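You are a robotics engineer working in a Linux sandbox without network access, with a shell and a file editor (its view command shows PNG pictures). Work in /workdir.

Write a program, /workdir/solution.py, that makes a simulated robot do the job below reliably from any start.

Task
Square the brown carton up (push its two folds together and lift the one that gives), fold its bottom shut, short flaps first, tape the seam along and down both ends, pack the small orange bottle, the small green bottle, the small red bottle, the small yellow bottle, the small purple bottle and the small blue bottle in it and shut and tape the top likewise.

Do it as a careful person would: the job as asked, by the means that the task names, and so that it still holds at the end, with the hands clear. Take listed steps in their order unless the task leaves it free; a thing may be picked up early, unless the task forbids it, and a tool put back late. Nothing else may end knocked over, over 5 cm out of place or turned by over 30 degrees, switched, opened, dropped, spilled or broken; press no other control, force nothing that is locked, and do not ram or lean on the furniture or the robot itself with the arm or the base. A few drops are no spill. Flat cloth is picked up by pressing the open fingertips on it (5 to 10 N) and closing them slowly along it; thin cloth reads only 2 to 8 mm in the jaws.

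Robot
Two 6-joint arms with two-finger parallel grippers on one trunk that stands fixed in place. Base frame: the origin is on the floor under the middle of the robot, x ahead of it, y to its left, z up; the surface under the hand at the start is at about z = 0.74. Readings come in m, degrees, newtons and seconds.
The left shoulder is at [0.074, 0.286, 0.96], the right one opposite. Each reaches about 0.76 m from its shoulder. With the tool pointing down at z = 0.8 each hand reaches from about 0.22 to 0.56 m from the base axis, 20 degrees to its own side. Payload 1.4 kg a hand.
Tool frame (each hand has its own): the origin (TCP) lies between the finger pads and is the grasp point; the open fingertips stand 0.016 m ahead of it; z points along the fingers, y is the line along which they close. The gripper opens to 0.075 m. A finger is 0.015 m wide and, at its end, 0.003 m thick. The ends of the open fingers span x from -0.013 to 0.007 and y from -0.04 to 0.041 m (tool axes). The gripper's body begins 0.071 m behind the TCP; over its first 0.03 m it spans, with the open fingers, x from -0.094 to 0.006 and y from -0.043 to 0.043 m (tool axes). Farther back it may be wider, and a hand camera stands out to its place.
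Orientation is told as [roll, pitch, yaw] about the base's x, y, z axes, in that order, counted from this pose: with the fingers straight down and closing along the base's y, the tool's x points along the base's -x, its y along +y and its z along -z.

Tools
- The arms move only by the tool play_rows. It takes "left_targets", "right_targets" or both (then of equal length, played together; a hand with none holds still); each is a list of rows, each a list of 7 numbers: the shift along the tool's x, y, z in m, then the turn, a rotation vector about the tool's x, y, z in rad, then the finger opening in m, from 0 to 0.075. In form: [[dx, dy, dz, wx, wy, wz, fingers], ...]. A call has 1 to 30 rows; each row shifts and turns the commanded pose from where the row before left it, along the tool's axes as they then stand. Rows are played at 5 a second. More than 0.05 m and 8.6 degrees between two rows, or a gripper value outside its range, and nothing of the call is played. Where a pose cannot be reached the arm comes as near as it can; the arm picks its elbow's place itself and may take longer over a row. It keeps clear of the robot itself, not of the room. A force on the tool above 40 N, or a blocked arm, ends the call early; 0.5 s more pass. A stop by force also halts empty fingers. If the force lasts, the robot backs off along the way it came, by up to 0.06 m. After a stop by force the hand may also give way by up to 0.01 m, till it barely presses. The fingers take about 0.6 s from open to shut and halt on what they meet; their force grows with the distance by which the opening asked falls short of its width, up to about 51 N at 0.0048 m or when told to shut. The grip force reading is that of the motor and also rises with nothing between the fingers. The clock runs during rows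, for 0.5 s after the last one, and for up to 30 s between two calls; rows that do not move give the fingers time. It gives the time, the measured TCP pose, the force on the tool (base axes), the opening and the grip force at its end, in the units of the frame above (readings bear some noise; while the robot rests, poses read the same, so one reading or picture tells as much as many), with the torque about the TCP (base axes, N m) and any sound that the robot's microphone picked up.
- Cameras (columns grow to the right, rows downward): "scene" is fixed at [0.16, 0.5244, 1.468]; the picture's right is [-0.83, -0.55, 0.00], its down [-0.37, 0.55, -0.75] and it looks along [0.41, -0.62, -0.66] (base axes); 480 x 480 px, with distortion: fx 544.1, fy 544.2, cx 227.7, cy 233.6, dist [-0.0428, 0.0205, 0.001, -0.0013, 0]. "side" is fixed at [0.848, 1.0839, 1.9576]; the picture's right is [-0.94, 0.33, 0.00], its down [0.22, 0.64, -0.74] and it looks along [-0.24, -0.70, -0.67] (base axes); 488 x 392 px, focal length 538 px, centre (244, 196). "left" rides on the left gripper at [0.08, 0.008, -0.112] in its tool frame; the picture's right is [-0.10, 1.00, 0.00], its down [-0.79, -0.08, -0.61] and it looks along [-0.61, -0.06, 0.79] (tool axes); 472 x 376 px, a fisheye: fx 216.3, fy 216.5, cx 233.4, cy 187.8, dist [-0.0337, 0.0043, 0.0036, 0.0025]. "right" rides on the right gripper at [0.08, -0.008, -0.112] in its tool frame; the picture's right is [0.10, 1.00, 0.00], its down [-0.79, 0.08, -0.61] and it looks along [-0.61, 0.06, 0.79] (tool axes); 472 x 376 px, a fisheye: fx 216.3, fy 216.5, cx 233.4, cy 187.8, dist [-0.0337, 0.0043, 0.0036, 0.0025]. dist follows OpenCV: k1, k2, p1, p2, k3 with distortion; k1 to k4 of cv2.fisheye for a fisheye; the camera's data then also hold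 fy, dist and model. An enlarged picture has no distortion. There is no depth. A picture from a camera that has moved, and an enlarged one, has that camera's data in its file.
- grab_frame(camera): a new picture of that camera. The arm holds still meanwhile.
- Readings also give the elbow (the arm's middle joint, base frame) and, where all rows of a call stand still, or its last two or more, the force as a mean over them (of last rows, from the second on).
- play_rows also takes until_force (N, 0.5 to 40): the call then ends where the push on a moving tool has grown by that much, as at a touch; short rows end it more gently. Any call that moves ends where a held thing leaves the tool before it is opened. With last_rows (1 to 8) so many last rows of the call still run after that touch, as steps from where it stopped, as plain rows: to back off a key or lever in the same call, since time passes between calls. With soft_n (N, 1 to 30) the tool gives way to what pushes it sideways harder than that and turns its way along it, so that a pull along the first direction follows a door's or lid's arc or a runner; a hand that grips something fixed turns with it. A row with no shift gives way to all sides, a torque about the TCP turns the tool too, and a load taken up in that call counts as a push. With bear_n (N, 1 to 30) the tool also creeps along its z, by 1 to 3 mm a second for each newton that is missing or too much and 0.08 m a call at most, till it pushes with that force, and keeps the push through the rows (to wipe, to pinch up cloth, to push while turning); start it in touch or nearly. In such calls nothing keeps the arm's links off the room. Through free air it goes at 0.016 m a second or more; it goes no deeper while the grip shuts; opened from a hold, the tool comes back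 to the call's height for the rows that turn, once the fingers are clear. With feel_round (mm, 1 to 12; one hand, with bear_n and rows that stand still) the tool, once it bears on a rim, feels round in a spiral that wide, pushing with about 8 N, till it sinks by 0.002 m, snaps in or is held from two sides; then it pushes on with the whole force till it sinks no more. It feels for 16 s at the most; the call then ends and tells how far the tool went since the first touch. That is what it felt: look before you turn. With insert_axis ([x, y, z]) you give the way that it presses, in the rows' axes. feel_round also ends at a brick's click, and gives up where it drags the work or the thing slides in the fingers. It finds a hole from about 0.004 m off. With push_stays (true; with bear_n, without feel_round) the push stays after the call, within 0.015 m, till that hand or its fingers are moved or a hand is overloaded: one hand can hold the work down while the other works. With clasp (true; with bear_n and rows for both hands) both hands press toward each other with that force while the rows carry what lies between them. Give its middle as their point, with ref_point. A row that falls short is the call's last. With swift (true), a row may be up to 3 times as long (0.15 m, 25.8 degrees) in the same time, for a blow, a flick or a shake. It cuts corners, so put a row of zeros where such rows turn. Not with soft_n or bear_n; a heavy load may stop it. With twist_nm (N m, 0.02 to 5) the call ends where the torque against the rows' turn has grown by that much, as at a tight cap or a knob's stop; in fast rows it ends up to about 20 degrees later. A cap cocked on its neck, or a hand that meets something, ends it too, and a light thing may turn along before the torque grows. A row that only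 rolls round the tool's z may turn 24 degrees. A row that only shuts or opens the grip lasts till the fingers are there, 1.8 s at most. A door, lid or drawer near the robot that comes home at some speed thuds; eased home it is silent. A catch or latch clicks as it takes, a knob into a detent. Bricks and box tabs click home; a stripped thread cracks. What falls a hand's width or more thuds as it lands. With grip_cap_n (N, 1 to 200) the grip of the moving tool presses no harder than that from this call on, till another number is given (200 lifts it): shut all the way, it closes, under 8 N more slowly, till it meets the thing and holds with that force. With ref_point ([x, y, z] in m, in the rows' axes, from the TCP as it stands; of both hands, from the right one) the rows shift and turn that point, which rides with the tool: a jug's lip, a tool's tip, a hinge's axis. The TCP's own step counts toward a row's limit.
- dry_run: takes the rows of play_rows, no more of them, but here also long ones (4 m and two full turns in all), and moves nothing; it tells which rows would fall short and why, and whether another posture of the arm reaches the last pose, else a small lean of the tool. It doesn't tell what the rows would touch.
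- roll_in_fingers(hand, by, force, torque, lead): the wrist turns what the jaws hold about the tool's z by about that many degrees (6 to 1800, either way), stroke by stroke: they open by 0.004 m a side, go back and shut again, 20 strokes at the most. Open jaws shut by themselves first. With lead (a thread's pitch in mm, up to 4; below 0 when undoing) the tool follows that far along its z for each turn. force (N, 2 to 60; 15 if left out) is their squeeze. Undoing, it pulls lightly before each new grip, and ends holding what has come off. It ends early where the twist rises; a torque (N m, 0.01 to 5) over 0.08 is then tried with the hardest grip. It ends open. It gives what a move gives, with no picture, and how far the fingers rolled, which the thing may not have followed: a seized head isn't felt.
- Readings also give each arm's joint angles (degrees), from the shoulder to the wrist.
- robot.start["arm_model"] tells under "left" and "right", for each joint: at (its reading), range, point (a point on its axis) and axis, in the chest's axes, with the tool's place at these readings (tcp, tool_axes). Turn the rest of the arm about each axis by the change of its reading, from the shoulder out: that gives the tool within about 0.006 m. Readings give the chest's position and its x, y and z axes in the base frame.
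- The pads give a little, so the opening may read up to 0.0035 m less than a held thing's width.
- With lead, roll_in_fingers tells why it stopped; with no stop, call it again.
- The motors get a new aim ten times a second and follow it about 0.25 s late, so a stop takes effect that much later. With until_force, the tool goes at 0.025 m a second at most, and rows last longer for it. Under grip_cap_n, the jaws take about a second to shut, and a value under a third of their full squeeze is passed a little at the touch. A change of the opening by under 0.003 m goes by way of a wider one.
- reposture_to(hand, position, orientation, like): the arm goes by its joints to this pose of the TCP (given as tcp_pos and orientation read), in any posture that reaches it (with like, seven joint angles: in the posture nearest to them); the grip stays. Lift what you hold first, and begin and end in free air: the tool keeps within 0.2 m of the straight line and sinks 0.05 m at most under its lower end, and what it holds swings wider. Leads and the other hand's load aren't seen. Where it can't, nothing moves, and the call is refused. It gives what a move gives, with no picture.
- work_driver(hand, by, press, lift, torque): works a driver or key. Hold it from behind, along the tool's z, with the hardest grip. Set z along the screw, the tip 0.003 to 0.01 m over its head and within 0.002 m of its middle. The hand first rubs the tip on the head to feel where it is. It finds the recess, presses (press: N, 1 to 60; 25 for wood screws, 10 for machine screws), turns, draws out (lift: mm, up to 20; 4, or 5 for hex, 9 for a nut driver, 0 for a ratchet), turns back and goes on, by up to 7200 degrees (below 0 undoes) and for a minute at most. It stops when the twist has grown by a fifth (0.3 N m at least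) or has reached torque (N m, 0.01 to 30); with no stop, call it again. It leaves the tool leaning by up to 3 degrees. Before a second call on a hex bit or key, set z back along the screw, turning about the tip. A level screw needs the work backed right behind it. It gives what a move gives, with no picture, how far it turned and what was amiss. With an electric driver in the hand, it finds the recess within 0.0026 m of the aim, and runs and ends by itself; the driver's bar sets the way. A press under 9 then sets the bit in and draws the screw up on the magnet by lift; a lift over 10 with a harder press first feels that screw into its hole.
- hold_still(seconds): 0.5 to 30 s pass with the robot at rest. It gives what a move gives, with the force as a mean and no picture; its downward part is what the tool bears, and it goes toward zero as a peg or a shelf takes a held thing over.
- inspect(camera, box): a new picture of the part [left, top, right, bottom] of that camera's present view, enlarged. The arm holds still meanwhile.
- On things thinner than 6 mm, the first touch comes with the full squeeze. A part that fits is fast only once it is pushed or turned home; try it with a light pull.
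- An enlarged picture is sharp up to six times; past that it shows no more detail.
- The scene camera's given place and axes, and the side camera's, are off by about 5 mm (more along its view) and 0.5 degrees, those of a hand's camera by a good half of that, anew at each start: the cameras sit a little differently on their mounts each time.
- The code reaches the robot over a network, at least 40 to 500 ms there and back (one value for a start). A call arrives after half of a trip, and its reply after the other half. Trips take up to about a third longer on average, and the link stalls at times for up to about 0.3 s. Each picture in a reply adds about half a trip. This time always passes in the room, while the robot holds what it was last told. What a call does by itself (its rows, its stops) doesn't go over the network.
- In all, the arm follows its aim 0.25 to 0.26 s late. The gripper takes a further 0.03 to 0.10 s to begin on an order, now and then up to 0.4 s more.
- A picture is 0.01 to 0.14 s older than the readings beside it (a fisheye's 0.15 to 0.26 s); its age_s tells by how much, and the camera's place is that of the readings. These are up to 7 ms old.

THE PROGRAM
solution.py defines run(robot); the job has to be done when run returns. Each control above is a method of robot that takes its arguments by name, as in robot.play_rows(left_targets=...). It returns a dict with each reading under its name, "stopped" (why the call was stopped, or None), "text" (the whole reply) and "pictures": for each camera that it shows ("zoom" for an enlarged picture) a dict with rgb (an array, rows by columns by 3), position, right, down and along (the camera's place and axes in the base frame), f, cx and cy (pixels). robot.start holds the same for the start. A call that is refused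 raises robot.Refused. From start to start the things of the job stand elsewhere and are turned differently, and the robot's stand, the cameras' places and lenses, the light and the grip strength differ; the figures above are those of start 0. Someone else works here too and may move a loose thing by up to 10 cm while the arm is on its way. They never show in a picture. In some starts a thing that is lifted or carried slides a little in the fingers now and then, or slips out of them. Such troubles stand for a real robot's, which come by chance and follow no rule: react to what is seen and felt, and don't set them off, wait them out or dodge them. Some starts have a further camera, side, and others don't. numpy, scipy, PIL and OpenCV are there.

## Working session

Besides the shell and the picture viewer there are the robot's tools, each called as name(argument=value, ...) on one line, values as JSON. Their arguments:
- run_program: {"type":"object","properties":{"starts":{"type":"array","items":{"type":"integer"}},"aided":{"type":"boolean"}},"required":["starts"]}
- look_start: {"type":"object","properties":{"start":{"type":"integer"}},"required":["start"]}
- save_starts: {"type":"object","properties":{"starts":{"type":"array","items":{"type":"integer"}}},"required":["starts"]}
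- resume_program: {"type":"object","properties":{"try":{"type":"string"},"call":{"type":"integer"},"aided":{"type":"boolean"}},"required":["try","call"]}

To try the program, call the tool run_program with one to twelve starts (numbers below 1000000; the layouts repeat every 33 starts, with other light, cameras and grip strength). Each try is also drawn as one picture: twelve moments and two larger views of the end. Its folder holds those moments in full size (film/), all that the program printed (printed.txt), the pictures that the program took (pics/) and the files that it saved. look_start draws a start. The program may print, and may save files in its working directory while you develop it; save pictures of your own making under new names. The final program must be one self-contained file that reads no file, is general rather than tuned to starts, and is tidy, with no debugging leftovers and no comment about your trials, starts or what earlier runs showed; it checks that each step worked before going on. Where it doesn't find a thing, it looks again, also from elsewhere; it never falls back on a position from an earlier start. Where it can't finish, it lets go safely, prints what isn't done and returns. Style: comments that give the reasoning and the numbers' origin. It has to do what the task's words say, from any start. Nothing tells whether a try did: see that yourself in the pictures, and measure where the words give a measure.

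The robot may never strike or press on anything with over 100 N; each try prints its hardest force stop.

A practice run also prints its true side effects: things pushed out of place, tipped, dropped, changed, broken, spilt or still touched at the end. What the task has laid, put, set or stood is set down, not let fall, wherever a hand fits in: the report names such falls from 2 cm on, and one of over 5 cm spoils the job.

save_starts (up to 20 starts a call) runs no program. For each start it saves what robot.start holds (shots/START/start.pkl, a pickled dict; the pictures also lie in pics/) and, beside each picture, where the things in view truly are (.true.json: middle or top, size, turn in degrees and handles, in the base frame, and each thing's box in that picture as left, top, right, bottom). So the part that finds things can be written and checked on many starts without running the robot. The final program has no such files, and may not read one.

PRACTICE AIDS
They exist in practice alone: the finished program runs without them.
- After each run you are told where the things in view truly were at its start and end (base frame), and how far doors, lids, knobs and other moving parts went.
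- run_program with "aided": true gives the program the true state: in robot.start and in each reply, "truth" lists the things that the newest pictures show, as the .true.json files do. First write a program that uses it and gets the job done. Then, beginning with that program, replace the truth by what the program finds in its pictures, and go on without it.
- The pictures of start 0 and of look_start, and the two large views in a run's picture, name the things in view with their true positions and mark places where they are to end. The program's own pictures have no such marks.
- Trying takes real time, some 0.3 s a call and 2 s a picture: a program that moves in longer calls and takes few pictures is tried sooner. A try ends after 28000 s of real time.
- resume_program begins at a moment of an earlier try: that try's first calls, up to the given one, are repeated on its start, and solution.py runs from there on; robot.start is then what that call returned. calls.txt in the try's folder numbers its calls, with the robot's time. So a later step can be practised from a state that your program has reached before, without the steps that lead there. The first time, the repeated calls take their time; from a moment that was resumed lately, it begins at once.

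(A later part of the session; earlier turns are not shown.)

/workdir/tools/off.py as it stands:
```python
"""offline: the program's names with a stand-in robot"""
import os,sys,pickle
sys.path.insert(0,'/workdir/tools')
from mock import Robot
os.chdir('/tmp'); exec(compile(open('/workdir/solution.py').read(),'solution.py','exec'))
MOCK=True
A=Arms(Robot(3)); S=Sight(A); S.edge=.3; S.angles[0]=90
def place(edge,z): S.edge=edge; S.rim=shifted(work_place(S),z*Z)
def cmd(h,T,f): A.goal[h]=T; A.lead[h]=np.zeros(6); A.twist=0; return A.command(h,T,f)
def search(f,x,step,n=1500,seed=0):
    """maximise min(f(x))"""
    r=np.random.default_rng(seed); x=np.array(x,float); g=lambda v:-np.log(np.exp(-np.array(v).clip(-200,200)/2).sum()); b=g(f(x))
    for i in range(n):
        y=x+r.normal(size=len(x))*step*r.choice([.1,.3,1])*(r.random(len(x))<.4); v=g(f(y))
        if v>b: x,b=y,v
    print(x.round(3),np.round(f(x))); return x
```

```bash
cd /workdir; cat src/job1.py
```

```text
def check(ok, otherwise):
    if not ok:
        raise Trouble(otherwise)


def reach(hand, p):
    return np.hypot(p[0] - 0.06, p[1] - 0.3 * SIDE[hand])


def aimed(hand, p, lean, turn=0.0):
    return at(p, reaching(hand, p, lean, turn))


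def backed(T, by):
    return T @ pose(-by * Z)


# At rest the hands are out of the scene camera's sight, which always stands to the left, and the right one overlooks the bottles.
REST = {"left": aimed("left", vec(0.16, 0.55, 0.98), 15), "right": aimed("right", vec(0.29, -0.38, 0.98), 12, 25)}


def rest(A, *hands):
    for hand in hands:
        A.travel(hand, REST[hand], OPEN)


def overlook(A, S, hand, y, lean=20):
    """Holds the hand's camera over the table. It looks 37 degrees ahead of the fingers, so only an upright hand sees the near edge."""
    T, free = at(vec(min(S.edge + 0.08, 0.4) + 0.002 * lean, y, 0.94), tool(lean, 0, 100 * (y - 0.3 * SIDE[hand]))), A.freedom(hand, OPEN)
    places = [shifted(T, d) for d in grid(0, SIDE[hand] * vec(0, 0.06, 0.12), (0, 0.04, 0.08))]
    A.travel(hand, max(places, key=lambda T: min(free(T).min(), 0.02)), OPEN)


def lookouts(A, S, hand, ys):
    """Yields the cameras to look with: the scene camera and the hand's, again and again from other places."""
    yield from (hand, "scene")
    for y, lean in zip(ys, (3, 30, 30, 3)):
        overlook(A, S, hand, y, lean)
        yield from (hand, "scene")


def flat(S):
    """Where the flat carton lies: on the table under the middle of its lower long wall, x toward the farther fold."""
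    return S.rim @ inv(FLAT)


def lies_flat(S):
    return S.angles[0] < 45 and S.rim[2, 2] < 0.5


def find_flat(A, S):
    for name in ("scene", "left"):
        if name in HANDS:
            overlook(A, S, name, 0.1)
        S.rim, S.angles = pose(TABLE * Z, rot(Z, -90)) @ FLAT, np.r_[2, np.zeros(8)]
        S.find(S.view(name))
        try:
            cam = S.look(name, angles=np.zeros(5))[name]
        except Trouble:
            continue
        # The outline is the same half a turn on. The dark slots between the upper flaps lie 0.11 m from one fold only.
        slots = [grid(x + np.linspace(-0.01, 0.01, 21), np.outer((-1, 1), np.linspace(0.07, 0.108, 8)).ravel(), 0.009) for x in (0.028, 0.082)]
        here, there = (sample(cam["light"], project(cam, apply(flat(S), P)).reshape(21, -1, 2)).mean(1) for P in slots)
        if np.median(there) - there.min() > np.median(here) - here.min():
            S.rim = turned(S.rim, apply(flat(S), WIDE * X), Z, 180)
        return
    raise Trouble("the carton is not to be seen")


def find_gun(A, S):
    for name in lookouts(A, S, "left", (0.3, 0.4, 0.15, 0.1)):
        S.gun = gun_in(S.view(name))
        if S.gun is not None:
            return
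    raise Trouble("the tape gun is not to be seen")


def spot_bottles(S, name):
    """Notes the bottles that a new picture shows standing on the table. Away from its known place, a bottle's colour has to be plain."""
    cam, others = S.view(name), gun_solids(S.gun) + S.solids()
    found = [(cap, size, shares) for cap, size, shares in bottles_in(cam) if S.edge - 0.01 < cap[0] < S.edge + 0.45 and
             (name == "scene" or np.linalg.norm(cap - cam["position"]) < 0.42) and room((cap[None] - 0.09 * Z, 0), others) > 0.008]
    score = np.zeros((len(found), len(HUES)))
    for i, (cap, size, shares) in enumerate(found):
        for k, colour in enumerate(HUES):
            if colour in S.bottles:
                way = np.linalg.norm(cap - S.bottles[colour])
                score[i, k] = 1 + shares[k] if way < 0.035 else shares[k] * (1 - 2 * abs(size - 1)) * (way < 0.13) - 0.5
            elif colour not in S.packed:
                score[i, k] = shares[k] * (1 - 2 * abs(size - 1))
    seen = {list(HUES)[k]: found[i][:2] for i, k in zip(*linear_sum_assignment(score.clip(0), maximize=True)) if score[i, k] > 0.1}
    S.bottles.update({colour: level(cap) + CAP_LEVEL * Z for colour, (cap, _) in seen.items()})
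    spotted(S, name, cam, seen)  # DBG
    return {colour: cap for colour, (cap, _) in seen.items()}


def find_bottles(A, S):
    for name in lookouts(A, S, "right", (-0.33, -0.28, -0.1, -0.12)):
        spot_bottles(S, name)
        missing = [colour for colour in HUES if colour not in S.bottles and colour not in S.packed]
        if not missing:
            return
    raise Trouble("the %s bottle is not to be seen standing" % missing[0])


def survey(A, S):
    rest(A, *HANDS)
    S.edge = table_edge(S.view("scene"))
    find_flat(A, S)
    overlook(A, S, "left", 0.27)
    overlook(A, S, "right", -0.15)
    S.edge = table_edge(S.look(*CAMERAS, angles=np.zeros(5))["scene"]) if not MOCK else S.edge
    find_gun(A, S)
    print("   gun", (S.gun[:3, 3] - TRUTH["blue tape gun"]["centre"]).round(3), round(yaw_of(S.gun) - TRUTH["blue tape gun"]["yaw"])) if "blue tape gun" in TRUTH else 0  # DBG
    find_bottles(A, S)


def work_place(S):
    """The rim's level pose while the carton stands: well on the table, and where both wrists keep 15 degrees from their limits."""
    return blend(pose(vec(0.415, 0.02, 0), rot(Z, -155)), pose(vec(0.47, -0.014, 0), rot(Z, -158)), ramp(S.edge, 0.32, 0.4))


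def pressing(hand, p):
    """A fingertip on p, as upright as the reach allows."""
    return aimed(hand, p, np.interp(reach(hand, p), (0.42, 0.62), (10, 35)))


def drags(S):
    """The ways on which the flat carton's middle is dragged to lie before the robot, bottom flaps toward it, 50 degrees at a time."""
    start, beside = flat(S) @ pose(WIDE * X), S.gun[1, 3] - 0.085
    end, turn = vec(max(0.48, S.edge + 0.145), np.clip(beside - 0.14, -0.015, 0.075), TABLE), wrap(-88 - yaw_of(start))
    if abs(turn) < 10 and np.abs(end - start[:3, 3]).max() < 0.022:
        return []
    way, count = [], 1 + int(abs(turn) / 50)
    for s in np.linspace(0, 1, 12 * count + 1):
        M = pose(start[:3, 3] + s * (end - start[:3, 3]), rot(Z, yaw_of(start) + s * turn))
        # Its corners swing out as it turns, and have to pass the gun.
        over = apply(M, grid((-0.135, 0.135), (-0.118, 0.118), 0))[:, 1].max() - beside
        way.append(shifted(M, -np.clip(over, 0, 0.2 * min(s, 1 - s)) * Y))
    return [way[12 * k:12 * k + 13] for k in range(count)]


def dragging(hand, way):
    spot = way[len(way) // 2][1, :3] * SIDE[hand] * 0.085 + 0.01 * Z
    return [pressing(hand, apply(M, spot)) for M in way]


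def lay_ready(A, S):
    for _ in range(6):
        if not drags(S):
            return
        for hand in HANDS:
            A.travel(hand, shifted(dragging(hand, drags(S)[0])[0], 0.05 * Z), 0)
        S.look(*HANDS, angles=np.zeros(5))
        for way in drags(S)[:1]:
            poses = {hand: dragging(hand, way) for hand in HANDS}
            A.both(*(shifted(poses[hand][0], 0.02 * Z) for hand in HANDS), speed=0.08)
            A.both(*(poses[hand][0] for hand in HANDS), (-5 * Z, -5 * Z), speed=0.04)
            # The pads grip the card twice as well as the card grips the table, which holds back with half the push.
            A.play({hand: [(b, 0, 2.5 * unit(apply(b, TIP) - apply(a, TIP) + 1e-6) - 5 * Z) for a, b in zip(p, p[1:])] for hand, p in poses.items()})
            state(A, "dragged")  # DBG
            A.ease_off(*HANDS)
            A.both(*(shifted(A.goal[hand], 0.06 * Z) for hand in HANDS), speed=0.08)
            S.rim = way[-1] @ inv(way[0]) @ S.rim
            S.look(*CAMERAS, shift=2.5, turn=12, angles=np.zeros(5))
    raise Trouble("the flat carton does not come along")


# The point of the tool that goes to the middle of a bottle's cap: the fingertips then reach just past the cap.
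CAP_GRIP = vec(0, 0, 0.009)


def cap_grip(A, cap, leans):
    """The roomiest grip on a cap, as straight from the shoulder as may be. leans tells for each lean how much room counts."""
    free = A.freedom("right", 0.06)
    grips = [(at(cap, reaching("right", cap, lean, turn), CAP_GRIP), most) for lean, most in leans.items() for turn in (0, 20, -20, 45, -45)]
    rooms = [min(most, *((free(U) * vec(1, 1, 1, 0.3)).min() for U in (T, hover(T), shifted(T, 0.02 * Z)))) for T, most in grips]
    return grips[np.argmax(rooms)][0]


def hover(T):
    return shifted(backed(T, 0.05), 0.015 * Z)


def take_bottle(A, S, colour, leans):
    """Grips a bottle by its cap and lifts it. Returns the tool's pose as seen from the bottle's foot."""
    for again in range(6):
        if colour not in S.bottles:
            find_bottles(A, S)
        guess = S.bottles.pop(colour)
        T = cap_grip(A, guess, leans)
        S.bottles[colour] = guess
        A.travel("right", backed(hover(T), 0.03 * (again % 2)), 0.07)
        cap = spot_bottles(S, "right").get(colour)
        if cap is None:
            del S.bottles[colour]
        elif np.linalg.norm(cap - guess) < 0.035:
            T = shifted(T, cap - guess)
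            A.move("right", backed(T, 0.035), speed=0.08)
            A.settle("right")
            A.move("right", T, speed=0.05)
            A.settle("right", 0.003)
            hold = inv(pose(vec(*cap[:2], TABLE))) @ A.read("right")
            if 0.024 < A.fingers("right", 0) < 0.045 or MOCK:
                state(A, "gripped " + colour, ["right"]); S.view("right")  # DBG
                # The closing fingers have drawn the bottle to their middle.
                hold = hold @ pose(inv(hold)[1, 3] * Y)
                S.taken["right"] = colour, S.bottles.pop(colour), T
                A.carry("right", np.c_[apply(inv(hold), grid(0, 0, (0.02, 0.045, 0.07))), np.full(3, 0.024)], weight=1.0, middle=apply(inv(hold), 0.045 * Z))
                A.move("right", shifted(T, 0.025 * Z), speed=0.06)
                return hold
            A.fingers("right", 0.065)
            A.move("right", hover(T))
    raise Trouble("the %s bottle could not be gripped" % colour)


def set_bottle(A, T, opening):
    A.move("right", T, push=-3.5 * Z, speed=0.03)
    state(A, "down", ["right"])  # DBG
    check(A.miss("right")[2] > -0.014, "the bottle does not go down")
    A.load["right"] = 0.0, NONE
    A.ease_off("right")
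    A.fingers("right", opening)
    A.carry("right")


def stand_bottle(A, S, colour, cap, T):
    """Stands the held bottle on the table, where the tool's pose T puts its cap."""
    A.travel("right", shifted(T, 0.025 * Z))
    A.settle("right", 0.004)
    set_bottle(A, T, 0.065)
    S.bottles[colour] = cap
    A.move("right", hover(A.goal["right"]), speed=0.08)
    check(colour in spot_bottles(S, "right"), "the %s bottle does not stand where it was put" % colour)


def busy(S):
    """Balls that cover what the carton and the right hand sweep below the height of the caps."""
    balls = [(apply(work_place(S), [vec(0, 0.05, TABLE)]), [0.158])]
    if lies_flat(S):
        ways = drags(S)
        last = ways[-1][-1] if ways else flat(S) @ pose(WIDE * X)
        sheet = grid(np.linspace(-0.135, 0.135, 8), np.linspace(-0.118, 0.118, 7), 0.05)
        grip = grid(np.linspace(0.05, 0.25, 6), np.linspace(-0.19, -0.07, 4), 0.05)
        balls += [(P, np.zeros(len(P))) for P in [apply(last, grip)] + [apply(M, sheet) for M in sum(ways, [last])]]
        balls += [body("right", T) for way in ways for T in dragging("right", way)[::3]]
    return [np.concatenate(part) for part in zip(*balls)]


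def make_room(A, S):
    """Stands those bottles aside that are in the way, or too far off to be gripped from above."""
    swept = busy(S)

    def spare(cap):
        return min(room(swept, [bottle_solid(cap)]), 0.565 - reach("right", cap))

    for _ in range(9):
        amiss = [colour for colour, cap in S.bottles.items() if spare(cap) < (0.022 if lies_flat(S) and colour not in S.moved else 0.004)]
        if not amiss:
            return
        colour = min(amiss, key=lambda c: reach("right", S.bottles[c]))
        hold = take_bottle(A, S, colour, dict.fromkeys((20, 30, 40, 50, 60), 0.02))
        origin = A.tip("right")
        free = A.freedom("right", 0.06)

        def holding(foot):
            return pose(foot, rot(Z, bearing("right", foot) - bearing("right", origin))) @ hold

        def merit(foot):
            least = min(spare(foot) - 0.015, 0.025, *(np.linalg.norm(level(cap - foot)) - 0.055 for cap in S.bottles.values()))
            return (min(least, (free(shifted(holding(foot), 0.025 * Z)) * vec(1, 1, 1, 0.5)).min()) if least > 0 else least - 1) - 0.02 * np.linalg.norm(foot - origin)

        foot = max(grid(S.edge + np.arange(0.05, 0.33, 0.015), np.arange(-0.42, -0.05, 0.015), TABLE), key=merit)
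        print("   spot", colour, origin.round(3), foot.round(3), round(merit(foot), 3))  # DBG
        stand_bottle(A, S, colour, level(foot) + CAP_LEVEL * Z, holding(foot))
        S.moved.append(colour)
    raise Trouble("there is no room for the bottles")


def sweep_flap(A, S):
    """One stroke of the left fingertip, which takes the flap by its edge and over the top while the right one pins the carton."""
    def scoop(p):
        return at(p, flat(S)[:3, :3] @ rot(X, 28) @ rot(Y, -15) @ DOWN)

    def places(up):
        angle = -S.angles[RIGHT]
        before = vec(0.125, -HIGH / 2 - FLAP * cosd(angle) - 0.016, max(FLAP * sind(angle) - 0.008, 0.003 + up))
        # The pinning hand leans toward the flap no more than its reach needs, or its camera would be in the flap's way.
        pins = [flat(S) @ at(vec(0.128, 0.014, 0.01), rot(X, lean) @ rot(Y, 34) @ axes(-Z, x=-Y)) for lean in range(2, 30, 2)]
        return scoop(apply(flat(S), before)), shifted(max(pins, key=lambda T: min(margin("right", T), 14)), up * Z)

    def stroke(angles, shares):
        # The push points 25 degrees inside the arc, which keeps the fingertip from going over the edge.
        pushes = [s * LONG_CREASE / FLAP / cosd(25) * (cosd(a) * away + sind(a) * Z) for a, s in zip(np.minimum(1.5 * angles, 65 - angles), shares)]
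        A.play({"left": [(scoop(hinge + FLAP * (sind(a) * Z - cosd(a) * away) + slide * min(a / 20, 1) * Z), 0, f) for a, f in zip(angles, pushes)],
                "right": [(A.goal["right"], 0, -np.interp(a, (30, 60), (12, 9.5)) * Z - 0.6 * level(f)) for a, f in zip(angles, pushes)]})
        state(A, "arc")  # DBG
        # A fingertip that has gone over the edge runs ahead by 6 mm for each newton of its push.
        return A.miss("left") @ away > -0.018

    for hand, T in zip(HANDS, places(0.04)):
        A.travel(hand, T, 0)
    S.look(*HANDS, angles=(0, 0, 0, S.angles[RIGHT] / 8, 0))
    angle, away = max(-S.angles[RIGHT], 0), flat(S)[:3, 1]
    A.both(*places(0.02), speed=0.06)
    for hand in HANDS:
        A.settle(hand, 0.003)
    if angle < 18:
        # That flap overhangs the short one under it by 4 mm, so a fingertip that stands on the table catches it alone.
        A.both(*places(0), (-2 * Z, -6 * Z), speed=0.04)
        state(A, "planted")  # DBG
        # A leaning finger jams when it is pushed along the table, so the carton is brought to the finger.
        A.move("right", shifted(A.goal["right"], -0.03 * away), push=-4 * Z - 3 * away, speed=0.03)
        A.both(scoop(A.tip("left")), shifted(A.goal["right"], -A.miss("right")), (4 * away, -12 * Z - away), speed=0.03)
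        state(A, "in")  # DBG
        # The edge first slides down the finger's smooth side to its rubber tip.
        hinge, slide, angle = A.tip("left") + FLAP * away, 0.008, 0
    else:
        A.both(*places(0), (NONE, -11 * Z), speed=0.04)
        hinge, slide = apply(flat(S), vec(0.125, -HIGH / 2, -0.008)), 0
    S.rim, S.angles[RIGHT] = shifted(S.rim, ((hinge - S.rim[:3, 3]) @ away + 0.004) * away), -angle
    S.maybe = [(S.rim, np.where(np.arange(9) == RIGHT, -a, S.angles)) for a in (0, 30, 55)]
    if all(stroke(angles, np.clip(0.5 + (angles - angle) / 8, 0, 1)) for angles in np.linspace(angle, 118, 60).reshape(3, -1)):
        S.angles[RIGHT] = -55
        A.robot.hold_still(seconds=6)
        stroke(np.linspace(110, 55, 8), np.linspace(0.8, 0, 8))
    else:
        A.ease_off("left")
        A.move("left", shifted(A.goal["left"], (TABLE + 0.06 - A.tip("left")[2]) * Z), speed=0.08)
    A.move("left", shifted(A.goal["left"], 0.025 * Z - 0.04 * away), speed=0.08)
    A.ease_off("right")
    A.move("right", shifted(A.goal["right"], 0.07 * Z), speed=0.08)
    S.look(*HANDS, angles=(0, 0, 0, 12, 0))


def raise_flap(A, S):
    """Bends the upper long bottom flap up, to have a handle on the flat carton. Below 50 degrees no hand can grip it."""
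    for _ in range(5):
        if S.angles[RIGHT] < -50:
            return
        sweep_flap(A, S)
    raise Trouble("the flap does not come up")


def flap_grip(angle):
    """The right hand's grip on the raised flap of the flat carton, seen from the middle of that flap's crease."""
    return pose(0.047 * X, rot(X, angle)) @ at(vec(0, CARD / 2, 0.028), rot(Y, 38) @ axes(-Z, x=X))


def crease(square, side):
    """The middle of a long flap's crease, seen from the rim."""
    return pose(side * WIDE * vec(cosd(square), sind(square), 0))


def pinch(A, S, hand, grip, opening, **doubt):
    """Goes along the fingers to a flap and grips it. grip() gives the tool's pose from what is known of the carton."""
    for _ in range(4):
        guess = grip()
        A.travel(hand, backed(guess, 0.02 + opening), opening)
        S.look("scene", hand, **doubt)
        if gap(grip(), guess)[0] < 0.03:
            A.move(hand, backed(grip(), 0.04), speed=0.08)
            A.settle(hand, 0.003)
            A.move(hand, grip(), speed=0.06)
            A.settle(hand, 0.003)
            if 0.001 < A.fingers(hand, 0) < 0.005 or MOCK:
                state(A, "pinched", [hand])  # DBG
                return
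            A.fingers(hand, opening)
            A.move(hand, backed(grip(), 0.05), speed=0.08)
    raise Trouble("the %s hand has missed the flap" % hand)


def pinch_raised(A, S):
    pinch(A, S, "right", lambda: S.rim @ crease(S.angles[0], 1) @ flap_grip(S.angles[RIGHT]), 0.04, angles=(S.angles[0] / 15, 0, 0, 8, 0))


def pinch_other(A, S):
    """Between the short flaps a strip of the other long flap, 0.05 m wide, stands free even while the carton is flat."""
    grip = at(vec(0.047, -CARD / 2, 0.033), rot(Y, 36) @ axes(-Z, x=X))
    pinch(A, S, "left", lambda: S.rim @ crease(S.angles[0], -1) @ grip, 0.04, angles=(1, 0, 0, 5, 0), lift=0.8)


def stand_up(A, S):
    """Stands the flat carton up by its raised flap, bottom end up, and takes the opposite flap with the left hand."""
    rest(A, "left")
    pinch_raised(A, S)
    start, lying, W, poses = flat(S) @ pose(WIDE * X), (S.rim, S.angles), work_place(S), [A.goal["right"]]
    for s in np.linspace(0, 1, 12):
        middle = start[:3, 3] + s * (W[:3, 3] + vec(0.025, 0.045, 0) - start[:3, 3])
        middle[2] = TABLE + 0.015 + (HIGH / 2 + FLAP) * sind(90 * s)
        S.rim = pose(middle, rot(Z, yaw_of(start) + s * wrap(-160 - yaw_of(start))) @ rot(X, 90 - 90 * s)) @ pose(HIGH / 2 * Z)
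        poses.append(S.rim @ inv(lying[0]) @ poses[0])
    S.rim = shifted(S.rim, -0.01 * Z)
    try:
        A.move("right", poses, speed=0.1, spin=25)
        A.move("right", shifted(poses[-1], -0.01 * Z), speed=0.04)
        A.settle("right")
        state(A, "stood", ["right"])  # DBG
        pinch_other(A, S)
        check(A.width("right") > 0.001, "the flap has slipped from the right hand")
    except Trouble:
        # A flat carton does not stand by itself, so it is laid down again.
        A.fingers("left", 0.04)
        rest(A, "left")
        if A.width("right") > 0.001:
            A.move("right", poses[np.argmin([gap(T, A.goal["right"])[1] for T in poses])::-1], speed=0.08, spin=25)
        S.rim, S.angles = lying
        raise


def open_walls(A, S):
    """Draws the long walls apart by the gripped flaps. Held 45 degrees past square for 20 s, the folds spring back to square."""
    rim, end, (first, raised) = S.rim, shifted(work_place(S), (TABLE + HIGH + FLAP + 0.005) * Z), S.angles[[0, RIGHT]]
    grips = {hand: inv(rim @ crease(first, -SIDE[hand])) @ A.goal[hand] for hand in HANDS}

    def draw(squares, rims, force):
        S.rim, S.angles[0] = end, min(0.7 * squares.max(), 90)
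        A.play({hand: [(K @ crease(a, -SIDE[hand]) @ grips[hand], 0, -SIDE[hand] * force * min(1, a / 15) * K[:3, :3] @ vec(-sind(a), cosd(a), 0))
                       for a, K in zip(squares, rims)] for hand in HANDS})
        state(A, "drawn")  # DBG

    for shares in np.linspace(0.015, 1, 36).reshape(3, -1):
        draw(np.interp(shares, (0, 1), (first, 135)), [blend(rim, end, min(1.5 * s, 1)) for s in shares], 5)
    A.robot.hold_still(seconds=20)
    draw(np.linspace(130, 90, 10), [end] * 10, 0)
    A.both(*(shifted(A.goal[hand], -0.005 * Z) for hand in HANDS), (-Z, -Z), speed=0.03)
    A.fingers("left", 0.04)
    A.move("left", backed(A.goal["left"], 0.06))
    S.look("scene", "left")
    A.travel("left", shifted(A.goal["left"], 0.15 * Y))
    # The raised flap is bent back 15 degrees past straight.
    hinge, T = S.rim @ crease(S.angles[0], 1), A.goal["right"]
    A.move("right", [turned(T, hinge[:3, 3], hinge[:3, 0], a) for a in np.linspace(0, 15 - raised, 10)], push=-3 * Z)
    state(A, "straight", ["right"])  # DBG
    S.angles[RIGHT] = -5
    A.move("right", turned(T, hinge[:3, 3], hinge[:3, 0], -raised))
    A.fingers("right", 0.05)
    A.move("right", backed(A.goal["right"], 0.06))


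def square_up(A, S):
    if lies_flat(S):
        make_room(A, S)
        lay_ready(A, S)
        raise_flap(A, S)
        mark(A, "1raised")  # DBG
        stand_up(A, S)
    else:
        pinch_raised(A, S)
        pinch_other(A, S)
    open_walls(A, S)
    S.look("scene", "right")
    state(A, "square", [])  # DBG
    check(abs(S.angles[0] - 90) < 10, "the carton has not stayed square")
```

```bash
cd /workdir; cat src/see.py
```

```text
# The carton: half the inner length and width, the walls' height, the flaps' depth and the card's thickness.
LONG, WIDE, HIGH, FLAP, CARD = 0.08, 0.055, 0.125, 0.055, 0.0035
# The moments (N m) at which a flap's crease yields, from the push that folds it. Let go, a flap springs back by nearly half.
SHORT_CREASE, LONG_CREASE = 0.19, 0.27
# The upper flaps of the standing carton, by their place in Sight.angles, and the way that each one's wall faces.
NEAR, FAR, RIGHT, LEFT = 1, 2, 3, 4
OUT = {NEAR: X, FAR: -X, RIGHT: Y, LEFT: -Y}


def panels(square=90.0, upper=(0, 0, 0, 0), lower=(0, 0, 0, 0)):
    """The carton's 12 panels as (pose, half sizes), seen from the middle of its upper rim.

    x runs along the seam. square is the angle between the walls; the flaps go in the order +x, -x, +y, -y.
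    """
    across, out = vec(cosd(square), sind(square), 0), []
    for k, (middle, along) in enumerate(((LONG * X, across), (-LONG * X, -across), (WIDE * across, -X), (-WIDE * across, X))):
        half, drop = (WIDE, CARD) if k < 2 else (LONG, 0.0)
        wall = pose(middle - HIGH / 2 * Z, axes(Z, x=along))
        out.append((wall @ pose(-CARD / 2 * Y), vec(half, CARD / 2, HIGH / 2 - drop)))
        for s, fold in ((1, upper[k]), (-1, lower[k])):
            hinge = wall @ pose(s * (HIGH / 2 - drop) * Z, rot(X, -s * fold))
            out.append((hinge @ pose(vec(0, -CARD / 2, s * FLAP / 2)), vec(half - CARD, CARD / 2, FLAP / 2)))
    return out


def placed(T, solids):
    return [(T @ S, half) for S, half in solids]


def ramp(a, low, high):
    return np.clip((a - low) / (high - low), 0, 1)


def sample(image, q):
    q = (q - 0.5).astype(np.float32)
    return cv2.remap(image, q[..., 0], q[..., 1], cv2.INTER_LINEAR)


def grid(xs, ys, zs):
    return np.stack(np.meshgrid(xs, ys, zs, indexing="ij"), -1).reshape(-1, 3)


def ring(radius, z=0.0, n=12):
    return np.array([(radius * cosd(a), radius * sind(a), z) for a in np.arange(n) * 360 / n])


def tinted(cam, hue, spread, least):
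    """How surely each pixel has this hue, with at least so much colour."""
    return ramp(np.abs(wrap(cam["hue"] - hue)), spread + 8, spread) * ramp(cam["colour"], 0.6 * least, 1.4 * least)


def sorted_out(cam):
    """Adds to a picture what its pixels show. Colours are log ratios to the grey table, which undoes cast and exposure."""
    r, g, b = np.log(cv2.GaussianBlur(cam["rgb"].astype(np.float32), (0, 0), 0.7) + 3).transpose(2, 0, 1)
    values = np.dstack([r - g, g - b, g])
    table = sample(values, project(cam, grid(np.arange(0.3, 0.62, 0.01), np.arange(-0.45, 0.45, 0.01), TABLE))[None])[0]
    grey = [v[(np.hypot(v[:, 0], v[:, 1] - 0.08) < 0.18) & (v[:, 2] > np.log(70))] for v in (table, values[::5, ::5].reshape(-1, 3))]
    red, yellow, light = (values - np.median(grey[len(grey[0]) < 100], axis=0)).transpose(2, 0, 1)
    cam = dict(cam, light=light, hue=atan2d(yellow, red), colour=np.hypot(red, yellow))
    dark = cv2.morphologyEx(np.uint8((light < -0.7) & (red + yellow < 0.2)), cv2.MORPH_OPEN, np.ones((5, 5)))
    return dict(cam, card=tinted(cam, 55, 12, 0.2) * ramp(light, -1.8, -1.5), tape=tinted(cam, 55, 12, 0.55), blue=tinted(cam, -140, 25, 0.3),
                clear=np.float32(1 - cv2.dilate(dark, np.ones((5, 5)), borderValue=1)))


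def on_level(cam, pixel, z):
    """The point at height z that a pixel shows, or None if it is far off the table."""
    P = grid(np.arange(0, 1, 0.03), np.arange(-0.9, 0.9, 0.03), z)
    p = P[np.linalg.norm(project(cam, P) - pixel, axis=1).argmin()]
    for _ in range(3):
        q = project(cam, [p, p + 0.001 * X, p + 0.001 * Y])
        p = p + np.r_[0.001 * np.linalg.lstsq((q[1:] - q[0]).T, pixel - q[0], rcond=None)[0], 0].clip(-0.03, 0.03)
    return p if np.linalg.norm(project(cam, p) - pixel) < 1 else None


def match(cam, marks, low, high):
    """The level pose, with (x, y, yaw) between low and high, in which the marks (image, points, weight) score best."""
    chance = np.random.default_rng(0)
    tried = chance.uniform(low, high, (12000, 3))
    for spread in (0.015, 0.01, 0.007, 0.004, 0.002, 0.001, 0.0):
        x, y, c, s = tried[:, :1], tried[:, 1:2], cosd(tried[:, 2:]), sind(tried[:, 2:])
        shares = [sample(cam[image], project(cam, np.stack([x + c * P[:, 0] - s * P[:, 1], y + s * P[:, 0] + c * P[:, 1], 0 * x + P[:, 2]], -1))).mean(1)
                  for image, P, _ in marks]
        score = np.array([weight for *_, weight in marks]) @ shares
        tried = np.repeat(tried[np.argsort(-score)[:150]], 12, axis=0)
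        tried += chance.normal(size=tried.shape) * vec(1, 1, 800) * spread * (np.arange(len(tried)) % 12 > 0)[:, None]
    return pose(vec(*tried[0, :2], 0), rot(Z, tried[0, 2])), score.max()


def table_edge(cam):
    """The x of the table's near edge: the farthest line across the picture at which the plain grey ends."""
    xs, ys = np.arange(0.16, 0.47, 0.002), np.arange(-0.45, 0.55, 0.005)
    q = project(cam, grid(xs, ys, TABLE)).reshape(len(xs), len(ys), 2)
    light, colour, clear = (cv2.blur(sample(cam[k], q), (5, 1)) for k in ("light", "colour", "clear"))
    grey = (colour[8:] < 0.1) & (np.abs(light[8:]) < 0.4) & (np.minimum(clear[8:], clear[:-8]) > 0.9) & (colour[:-8] < 0.25)
    step = ramp(np.abs(light[6:-2] - light[2:-6]) + np.abs(colour[6:-2] - colour[2:-6]), 0.04, 0.1)
    score = (step * grey).sum(1) / (grey.sum(1) + 15)
    return xs[4:-4][score > 0.75 * score.max()][-1] - 0.003


# The bottles: their height and radius, their black caps' height and radius, and the hues of what they hold.
TALL, ROUND, CAP_TALL, CAP_ROUND = 0.107, 0.021, 0.015, 0.016
CAP_LEVEL = TABLE + TALL - CAP_TALL / 2
HUES = {"orange": 55, "green": 125, "red": 5, "yellow": 89, "purple": -75, "blue": -120}


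def bottles_in(cam):
    """The upright bottles in a picture, as (cap's middle, its seeming size over the true one, share of each hue)."""
    dark = cv2.morphologyEx(np.uint8((cam["light"] < -1.0) & (cam["colour"] < 0.35)), cv2.MORPH_OPEN, np.ones((3, 3)))
    count, _, sizes, middles = cv2.connectedComponentsWithStats(cv2.morphologyEx(dark, cv2.MORPH_CLOSE, np.ones((3, 3))))
    shades, found = [tinted(cam, hue, 14, 0.3) + 0.5 * tinted(cam, hue, 28, 0.3) for hue in HUES.values()], []
    for area, middle in zip(sizes[1:, 4], middles[1:] + 0.5):
        p = on_level(cam, middle, CAP_LEVEL) if area > 30 else None
        if p is None:
            continue
        outline = project(cam, p + np.vstack([ring(CAP_ROUND, s * CAP_TALL / 2, 24) for s in (-1, 1)]))
        # Blur takes about a pixel off a cap. The lower the camera, the more its size has to tell its distance.
        size, eye = (np.sqrt(area) + 1.2) / np.sqrt(cv2.contourArea(cv2.convexHull(np.float32(outline)))), cam["position"]
        nearer = size ** ramp(eye[2] - p[2], 0.3, 0.03)
        p, size, outline = eye + (p - eye) / nearer, size / nearer, middle + (outline - middle) * size
        below = project(cam, p + grid((-0.01, 0, 0.01), (-0.01, 0, 0.01), np.linspace(-0.07, -0.025, 6)))[None]
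        shares = np.array([sample(shade, below).mean() for shade in shades])
        inside, around = (np.median(sample(cam["light"], (middle + k * (outline - middle))[None])) for k in (0.5, 1.5))
        if 0.85 < size < 1.2 and abs(p[2] - CAP_LEVEL) < 0.025 and shares.max() > 0.25 and around > inside + 0.45:
            found.append((p, size, shares))
    return found


# The tape gun as it lies on its side, seen from its middle: x runs from the handle to the roller, z up.
GUN_HEIGHT, ROLL, ROLLER = 0.029, vec(0.037, 0.009, 0), vec(0.142, -0.051, 0)


def gun_in(cam):
    """The gun's pose in a picture, by its blue hub in the brown roll and its blue handle; None if it does not show."""
    along = np.linspace(-0.151, -0.028, 8)
    marks = [("blue", ROLL + np.vstack([ring(0.033, 0.025), ring(0.015, 0.025, 6)]), 0.2),
             ("tape", ROLL + np.vstack([ring(0.043, 0.025), ring(0.051, 0.025), ring(0.051, 0.01)]), 0.45),
             ("blue", grid(along, (-0.026, -0.01), (-0.012, 0.012)), 0.45), ("blue", grid(along, (-0.04, 0.004), 0), -0.3)]
    marks = [(image, P + (TABLE + GUN_HEIGHT) * Z, weight) for image, P, weight in marks]
    G, score = match(cam, [(image, P - ROLL, weight) for image, P, weight in marks], (0.22, 0.05, -60), (0.8, 0.6, 120))
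    return G @ pose((TABLE + GUN_HEIGHT) * Z - ROLL) if score > 0.6 else None


def first_hit(eye, P, solids):
    """For the rays from eye through P: how far they go, and which solid they meet."""
    rays = (P - eye) / np.linalg.norm(P - eye, axis=1, keepdims=True)
    depth = np.full((len(solids), len(P)), 9.0)
    for d, (T, half) in zip(depth, solids):
        ends = (np.array([-half, half])[:, None] - apply(inv(T), eye)) / (rays @ T[:3, :3] + 1e-12)
        near, far = ends.min(0).max(1), ends.max(0).min(1)
        d[(near < far) & (near > 0)] = near[(near < far) & (near > 0)]
    return depth.min(0), depth.argmin(0)


# Points along the edges of a panel's two faces, in shares of its half sizes, and the edges' directions.
EDGES = np.array([(s, face, end, 1, 0, 0) for s in np.linspace(-0.9, 0.9, 10) for face in (-1, 1) for end in (-1, 1)] +
                 [(end, face, s, 0, 0, 1) for s in np.linspace(-0.85, 0.85, 7) for face in (-1, 1) for end in (-1, 1)])


def edge_points(solids):
    return np.vstack([apply(T, EDGES[:, :3] * half) for T, half in solids])


def edge_offsets(cam, solids, reach):
    """Looks for the solids' edges in a picture: which points show, their normals, how far off they lie, how surely."""
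    P, eye = edge_points(solids), cam["position"]
    far = np.linalg.norm(P - eye, axis=1)
    aside = np.cross(P - eye, np.vstack([EDGES[:, 3:] @ T[:3, :3].T for T, _ in solids]))
    aside *= (1.5 * far / cam["f"] / (np.linalg.norm(aside, axis=1) + 1e-9))[:, None]
    (da, a), (db, b) = first_hit(eye, P - aside, solids), first_hit(eye, P + aside, solids)
    facing = np.array([T[:3, 1] for T, _ in solids])
    outline = (db > 8) * 1.0 - (da > 8)
    inner = (np.maximum(da, db) < 8) & (a != b) & ((np.abs(da - db) > 0.03) | (np.abs((facing[a] * facing[b]).sum(1)) < 0.8))
    shown = np.flatnonzero(((outline != 0) | inner & (reach < 3)) & (first_hit(eye, P, solids)[0] > far - 0.001))
    q, outline = project(cam, P[shown]), outline[shown, None]
    normal = project(cam, (P + aside)[shown]) - q
    normal /= np.linalg.norm(normal, axis=1, keepdims=True) + 1e-9
    steps = np.arange(-2.5 * reach, 2.5 * reach + 0.1, 0.5)

    def across(image, shift):
        return sample(cam[image], q[:, None] + (steps[:, None] + shift) * normal[:, None])

    edge = np.where(outline, ramp(outline * (across("card", -1.2) - across("card", 1.2)), 0.2, 0.8),
                    0.5 * ramp(np.abs(across("light", -1) - across("light", 1)), 0.08, 0.4))
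    edge = edge ** 2 * across("clear", 0) * np.exp(-0.5 * (steps / reach) ** 2)
    total = edge.sum(1)
    seen = (outline[:, 0] != 0) & (across("clear", 0).min(1) > 0.5)
    return shown, normal, edge @ steps / (total + 1e-9), total / (total + 0.7), seen


# The outline of an open finger as its camera sees it, in the tool's axes: up the back edge, round the tip, down the outer side.
FINGER = np.array([(-39.5, 37.5, -34.6), (-23, 37.5, -8.6), (-8, 37.5, 13.1), (5, 37.5, 15.4), (5, 40.2, 16.6), (5, 44, -5.6),
                   (5, 52.2, -27.6), (5, 62.5, -51.6)]) / 1000


def mount_error(cam, T):
    """How far a hand's camera is from its given place, in the axes of the tool T, by where it sees its own open fingers."""
    P, ahead = (np.array([a + (s + more) * (b - a) for line in (FINGER, FINGER[::-1] * (1, -1, 1)) for a, b in zip(line, line[1:])
                          for s in (0.2, 0.5, 0.8)]) for more in (0, 0.01))
    normal = (project(cam, apply(T, ahead)) - project(cam, apply(T, P)))[:, ::-1] * (1, -1)
    normal /= np.linalg.norm(normal, axis=1, keepdims=True)
    best = NONE
    for step, pixels in ((0.002, 2.5), (0.0007, 1.5), (0.00025, 1)):
        tried = best + step * grid(*np.outer((1, 1, 2), np.arange(-5, 6))) @ np.array([cam[k] for k in ("right", "down", "along")])
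        q = project(cam, apply(T, P) - tried[:, None])
        best = tried[np.tanh(2 * (sample(cam["light"], q + pixels * normal) - sample(cam["light"], q - pixels * normal))).mean(1).argmax()]
    return best @ T[:3, :3]


CAMERAS = ("scene",) + HANDS


def nudged(T, e):
    """T, shifted by e[:3] (cm) and turned about its own origin by e[3:] (degrees)."""
    return pose(T[:3, 3] + e[:3] / 100, Rotation.from_rotvec(np.radians(e[3:6])).as_matrix() @ T[:3, :3])


def bottle_solid(cap):
    return pose(vec(*cap[:2], TABLE + TALL / 2)), vec(ROUND, ROUND, TALL / 2)


def gun_solids(G):
    return placed(G, [(pose(vec(0.065, 0, 0)), vec(0.09, 0.063, GUN_HEIGHT)), (pose(vec(-0.09, -0.018, 0)), vec(0.064, 0.011, 0.016))])


# The rim of the flat carton's bottom end, seen from the middle of the wall that it lies on. Its layers gape by 2 degrees.
FLAT = pose(vec(WIDE, -HIGH / 2, 0.0055), rot(X, 90))


class Sight:
    """Keeps track of the things on the table, and of how far the three cameras are from where they are said to be."""

    def __init__(self, arms):
        self.arms, arms.things = arms, self.things
        self.edge, self.gun, self.gun_home = None, None, None
        self.bottles, self.moved, self.packed, self.taken = {}, [], {}, {}
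        self.rim, self.angles, self.maybe = None, np.zeros(9), []
        self.scene_off, self.mounts = np.zeros(6), {hand: [NONE] for hand in HANDS}
        self.doubt = np.diag(np.r_[np.full(6, 0.6), np.full(12, 1.5)] ** 2)

    def solids(self, change=np.zeros(15)):
        a = self.angles + change[6:]
        return placed(nudged(self.rim, change), panels(a[0], a[1:5], a[5:]))

    def things(self):
        """All that stands in an arm's way. The instruction card leans back from 0.4 m behind the table's edge."""
        card = [] if self.edge is None else [(pose(vec(self.edge + 0.45, 0, TABLE + 0.11), rot(Y, 20)), vec(0.01, 0.22, 0.125))]
        return (card + [bottle_solid(p) for p in self.bottles.values()] + ([] if self.gun is None else gun_solids(self.gun)) +
                ([] if self.rim is None else self.solids()))

    def corrected(self, name, cam, change=np.zeros(6)):
        if name in HANDS:
            q = ik(name, self.arms.read(name))
            M = fk(name, q + change) @ inv(fk(name, q - self.arms.off[name]))
        else:
            M = nudged(pose(cam["position"]), self.scene_off + change) @ pose(-np.asarray(cam["position"]))
        return dict(cam, position=apply(M, cam["position"]), **{k: M[:3, :3] @ cam[k] for k in ("right", "down", "along")})

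    def picture(self, name):
        """A new picture, in which what the arms hide is marked as not clear."""
        cam = sorted_out(self.arms.robot.grab_frame(camera=name)["pictures"][name])
        if name in HANDS:
            T, errors = self.arms.reading(name), self.mounts[name]
            if len(errors) < 7 and self.arms.width(name) > OPEN - 0.0006:
                errors += [mount_error(cam, T)] * 2
            cam["position"] = cam["position"] + T[:3, :3] @ np.median(errors, axis=0)
        for hand in set(HANDS) - {name}:
            for p, r in zip(*body(hand, self.arms.read(hand))):
                depth = (p - cam["position"]) @ cam["along"]
                if r > 0.035 and depth > 0.08:
                    cv2.circle(cam["clear"], project(cam, p).clip(-9999, 9999).astype(int), int(0.036 * cam["f"] / np.linalg.norm(p - cam["position"])), 0, -1)
        return cam

    def view(self, name):
        return self.corrected(name, self.picture(name))

    def seat(self):
        low = min(T[2, 3] - np.abs(T[2, :3]) @ half for T, half in self.solids())
        self.rim = shifted(self.rim, (TABLE - low) * Z)

    def find(self, cam):
        """Moves the carton, in its present shape, to where it best covers the card in a picture."""
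        P = edge_points(self.solids())[::7]
        middle = (P.min(0) + P.max(0)) / 2
        marks = [("card", middle * Z + size * (P - middle), weight) for size, weight in ((0.93, 1), (1.2, -0.5))]
        self.rim = match(cam, marks, (self.edge, -0.3, -90), (self.edge + 0.38, 0.4, 90))[0] @ shifted(self.rim, -level(middle))

    def fit(self, views, prior):
        """Fits the carton's edges and the cameras' errors to pictures: the share of its outline found, the changes, their weights."""
        x = np.zeros(33)
        for reach in (14, 10, 7, 5, 3.5, 2.5, 1.8, 1.3):
            solids = self.solids(x[:15])
            P = edge_points(solids)
            moved = [edge_points(self.solids(x[:15] + 0.05 * k)) for k in np.eye(15)]
            H, g, counts = prior.copy(), -prior @ x, []
            for name, view in views.items():
                own = slice(15 + 6 * CAMERAS.index(name), 21 + 6 * CAMERAS.index(name))
                cam = self.corrected(name, view, x[own])
                i, normal, offset, weight, seen = edge_offsets(cam, solids, reach)
                q, J = project(cam, P[i]), np.zeros((33, len(i)))
                J[:15] = [((project(cam, M[i]) - q) * normal).sum(1) / 0.05 for M in moved]
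                J[own] = [((project(self.corrected(name, view, x[own] + 0.05 * k), P[i]) - q) * normal).sum(1) / 0.05 for k in np.eye(6)]
                counts.append(((weight[seen] > 0.4).sum(), seen.sum() + 5))
                weight = weight / (1 + reach) ** 2
                H, g = H + J * weight @ J.T, g + J * weight @ offset
            x = x + np.linalg.solve(H, g)
        found, expected = np.transpose(counts)
        return (found.sum() / expected.sum() + max(found / expected)) / 2, x, H, self.rim, self.angles

    def look(self, *names, shift=1.5, turn=6.0, angles=(4, 4, 4, 4, 4), lift=0.0):
        """Fits the carton to new pictures. The numbers say how far it may be from the last estimate (cm, degrees)."""
        if not lift:
            self.seat()
        if MOCK and self.rim is not None and (self.gun is not None or self.bottles or self.packed): self.arms.robot.n += len(names); return {}  # DBG
        views = {n: self.picture(n) for n in names}
        prior = np.diag(np.r_[shift, shift, lift, 5 * lift, 5 * lift, turn, angles, np.zeros(22)] ** 2 + 1e-6)
        # An arm's error changes with its posture and with the play in its joints.
        drift = np.r_[np.zeros(6), np.tile(vec(0.3, 0.3, 0.3, 0.8, 0.8, 0.8), 2)] * np.repeat([n in names for n in CAMERAS], 6)
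        prior[15:, 15:] = self.doubt + np.diag(drift ** 2)
        prior, guesses, best = np.linalg.inv(prior), [(self.rim, self.angles)] + self.maybe, (-1,)
        # If little of its outline is where it should be, the carton is searched for all over the table.
        for name in (None, *names):
            for self.rim, self.angles in guesses if best[0] < 0.6 else ():
                if name:
                    self.find(self.corrected(name, views[name]))
                other = self.fit(views, prior)
                if best[0] > 0: print("   refind", name, round(best[0], 2), round(other[0], 2))  # DBG
                best = other if other[0] > best[0] + (0.1 if name else 0.03) else best
        share, x, H, self.rim, self.angles = best
        if share < 0.3:
            report(self, views, share)  # DBG
            raise Trouble("the carton is not to be seen as it should be")
        self.rim, self.angles, self.maybe = nudged(self.rim, x), self.angles + x[6:15], []
        self.scene_off, self.doubt = self.scene_off + x[15:21], np.linalg.inv(H)[15:, 15:]
        for h, change in zip(HANDS, x[21:].reshape(2, 6)):
            self.arms.correct(h, self.arms.off[h] + change)
        report(self, views, share)  # DBG
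        return {name: self.corrected(name, view) for name, view in views.items()}
```

```bash
cd /workdir; cat /tmp/p7.py; ls runs | tail -20; cat tools/o; cat tools/sum; cat tools/redo.py
```

```text
exec(open('/workdir/tools/redo.py').read())
import re
def rd(r,h): return pose(r[h+"_tcp_pos"], Rotation.from_euler("xyz", r[h+"_orientation"], degrees=True).as_matrix() @ DOWN)
res=[]
for d in sorted(glob.glob('/workdir/runs/05[0345]_start*')):
    L=log(d); prev=None
    for l in L:
        if l['name']=='play_rows' and prev is not None:
            st=l['reply']['stopped'] or ''; m=re.search(r'row (\d+) \((\w+)',st)
            for h in HANDS:
                rows=l['args'].get(h+'_targets')
                if not rows: continue
                T=T0=l['arms']['cmd'][h]; k=int(m.group(1)) if m else len(rows)
                for r in rows[:k]: T=T@pose(r[:3],Rotation.from_rotvec(r[3:6]).as_matrix())
                R=rd(l['reply'],h); g=gap(T,R); b=bool(m and m.group(2)==h and 'blocked' in st)
                if b or (not m and (g[0]>.075 or g[1]>16.5)):
                    res.append((b,d[-11:],l['n'],h[0],k,len(rows),round(g[0]*1000),round(g[1],1),'moved',round(gap(R,rd(prev,h))[0]*1000),'cmd',round(gap(T,T0)[0]*1000),'g0',round(gap(T0,rd(prev,h))[0]*1000),(ik(h,T)-ik(h,R)).round(),'held' if len(l['arms']['held'][h]) else ''))
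        if 'left_tcp_pos' in l['reply']: prev=l['reply']
for r in res:
    if r[0]: print(*r)
print(len(res))
for r in sorted([r for r in res if not r[0]],key=lambda r:-r[6])[:8]: print(*r)
for r in sorted([r for r in res if not r[0]],key=lambda r:-r[7])[:8]: print(*r)
for r in [r for r in res if not r[0] and r[-1]][:14]: print(*r)
051_start0
051_start10
051_start26
051_start3
052_start0
052_start10
052_start26
052_start3
053_start0
053_start10
053_start26
053_start3
054_start10
054_start26
054_start3
054_start7
055_start26
055_start3
055_start5
055_start7
#!/bin/bash
# o run start [from-pattern] : out.txt, compact
sed -n "/${3:-.}/,\$p" /workdir/runs/$(printf %03d $1)_start$2/out.txt | sed -E 's/ -0( |\)|;)/ 0\1/g; s/ -0( |\)|;)/ 0\1/g; s/ 0 0 0 0 err/ err/; s/([ (\[-])0\./\1./g; s/, / /g; s/  +/ /g; s/ w0\.0//g' | cut -c1-${4:-200}
#!/bin/bash
# sum run : marks and troubles of all its starts
for d in /workdir/runs/$(printf %03d $1)_start*; do echo "--- $(basename $d)"; grep -E "^==|Trouble|GAVE|CRASH|^!!|Error|   heard|leant|slid" $d/out.txt | sed -E 's/ rip/r/g; s/ snap/S/g' | cut -c1-${2:-130} | awk '/^==/{printf "%s%s ", $2, $3; next} {print}'; echo; done
"""offline: restore(run,start,n) sets A,S to the state at call n; pics(...) feeds saved pictures"""
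exec(open('/workdir/tools/off.py').read()); MOCK=False
import glob
from an import log
from cam import load
class Fake:
    def __init__(s): s.n=0; s.q={}
    def grab_frame(s,camera): return {'pictures':{camera:load(s.q[camera])}}
def restore(run,start,n):
    global L,D,PICS
    D='/workdir/runs/%03d_start%d'%(run,start); L=log(D)
    P=[p for p in sorted(glob.glob(D+'/pics/*.png'),key=lambda p:int(os.path.basename(p).split('_')[0])) if '/000_' not in p]
    G=[l for l in L if l['name'] in ('grab_frame','inspect')]; P=P[len(P)-len(G):]
    PICS={l['n']:p for l,p in zip(G,P)}
    l=[l for l in L if l['n']==n][0]; vars(A).update(l['arms']); vars(S).update(l['sight']); TRUTH.clear(); TRUTH.update(l['truth'])
    A.last=[k for k in L if k['n']<=n and 'left_tcp_pos' in k['reply']][-1]['reply']; A.robot=Fake(); A.robot.n=n
def pics(*ns):
    A.robot.q={PICS[n].split('_')[-1][:-4]:PICS[n] for n in ns}; return list(A.robot.q)
```

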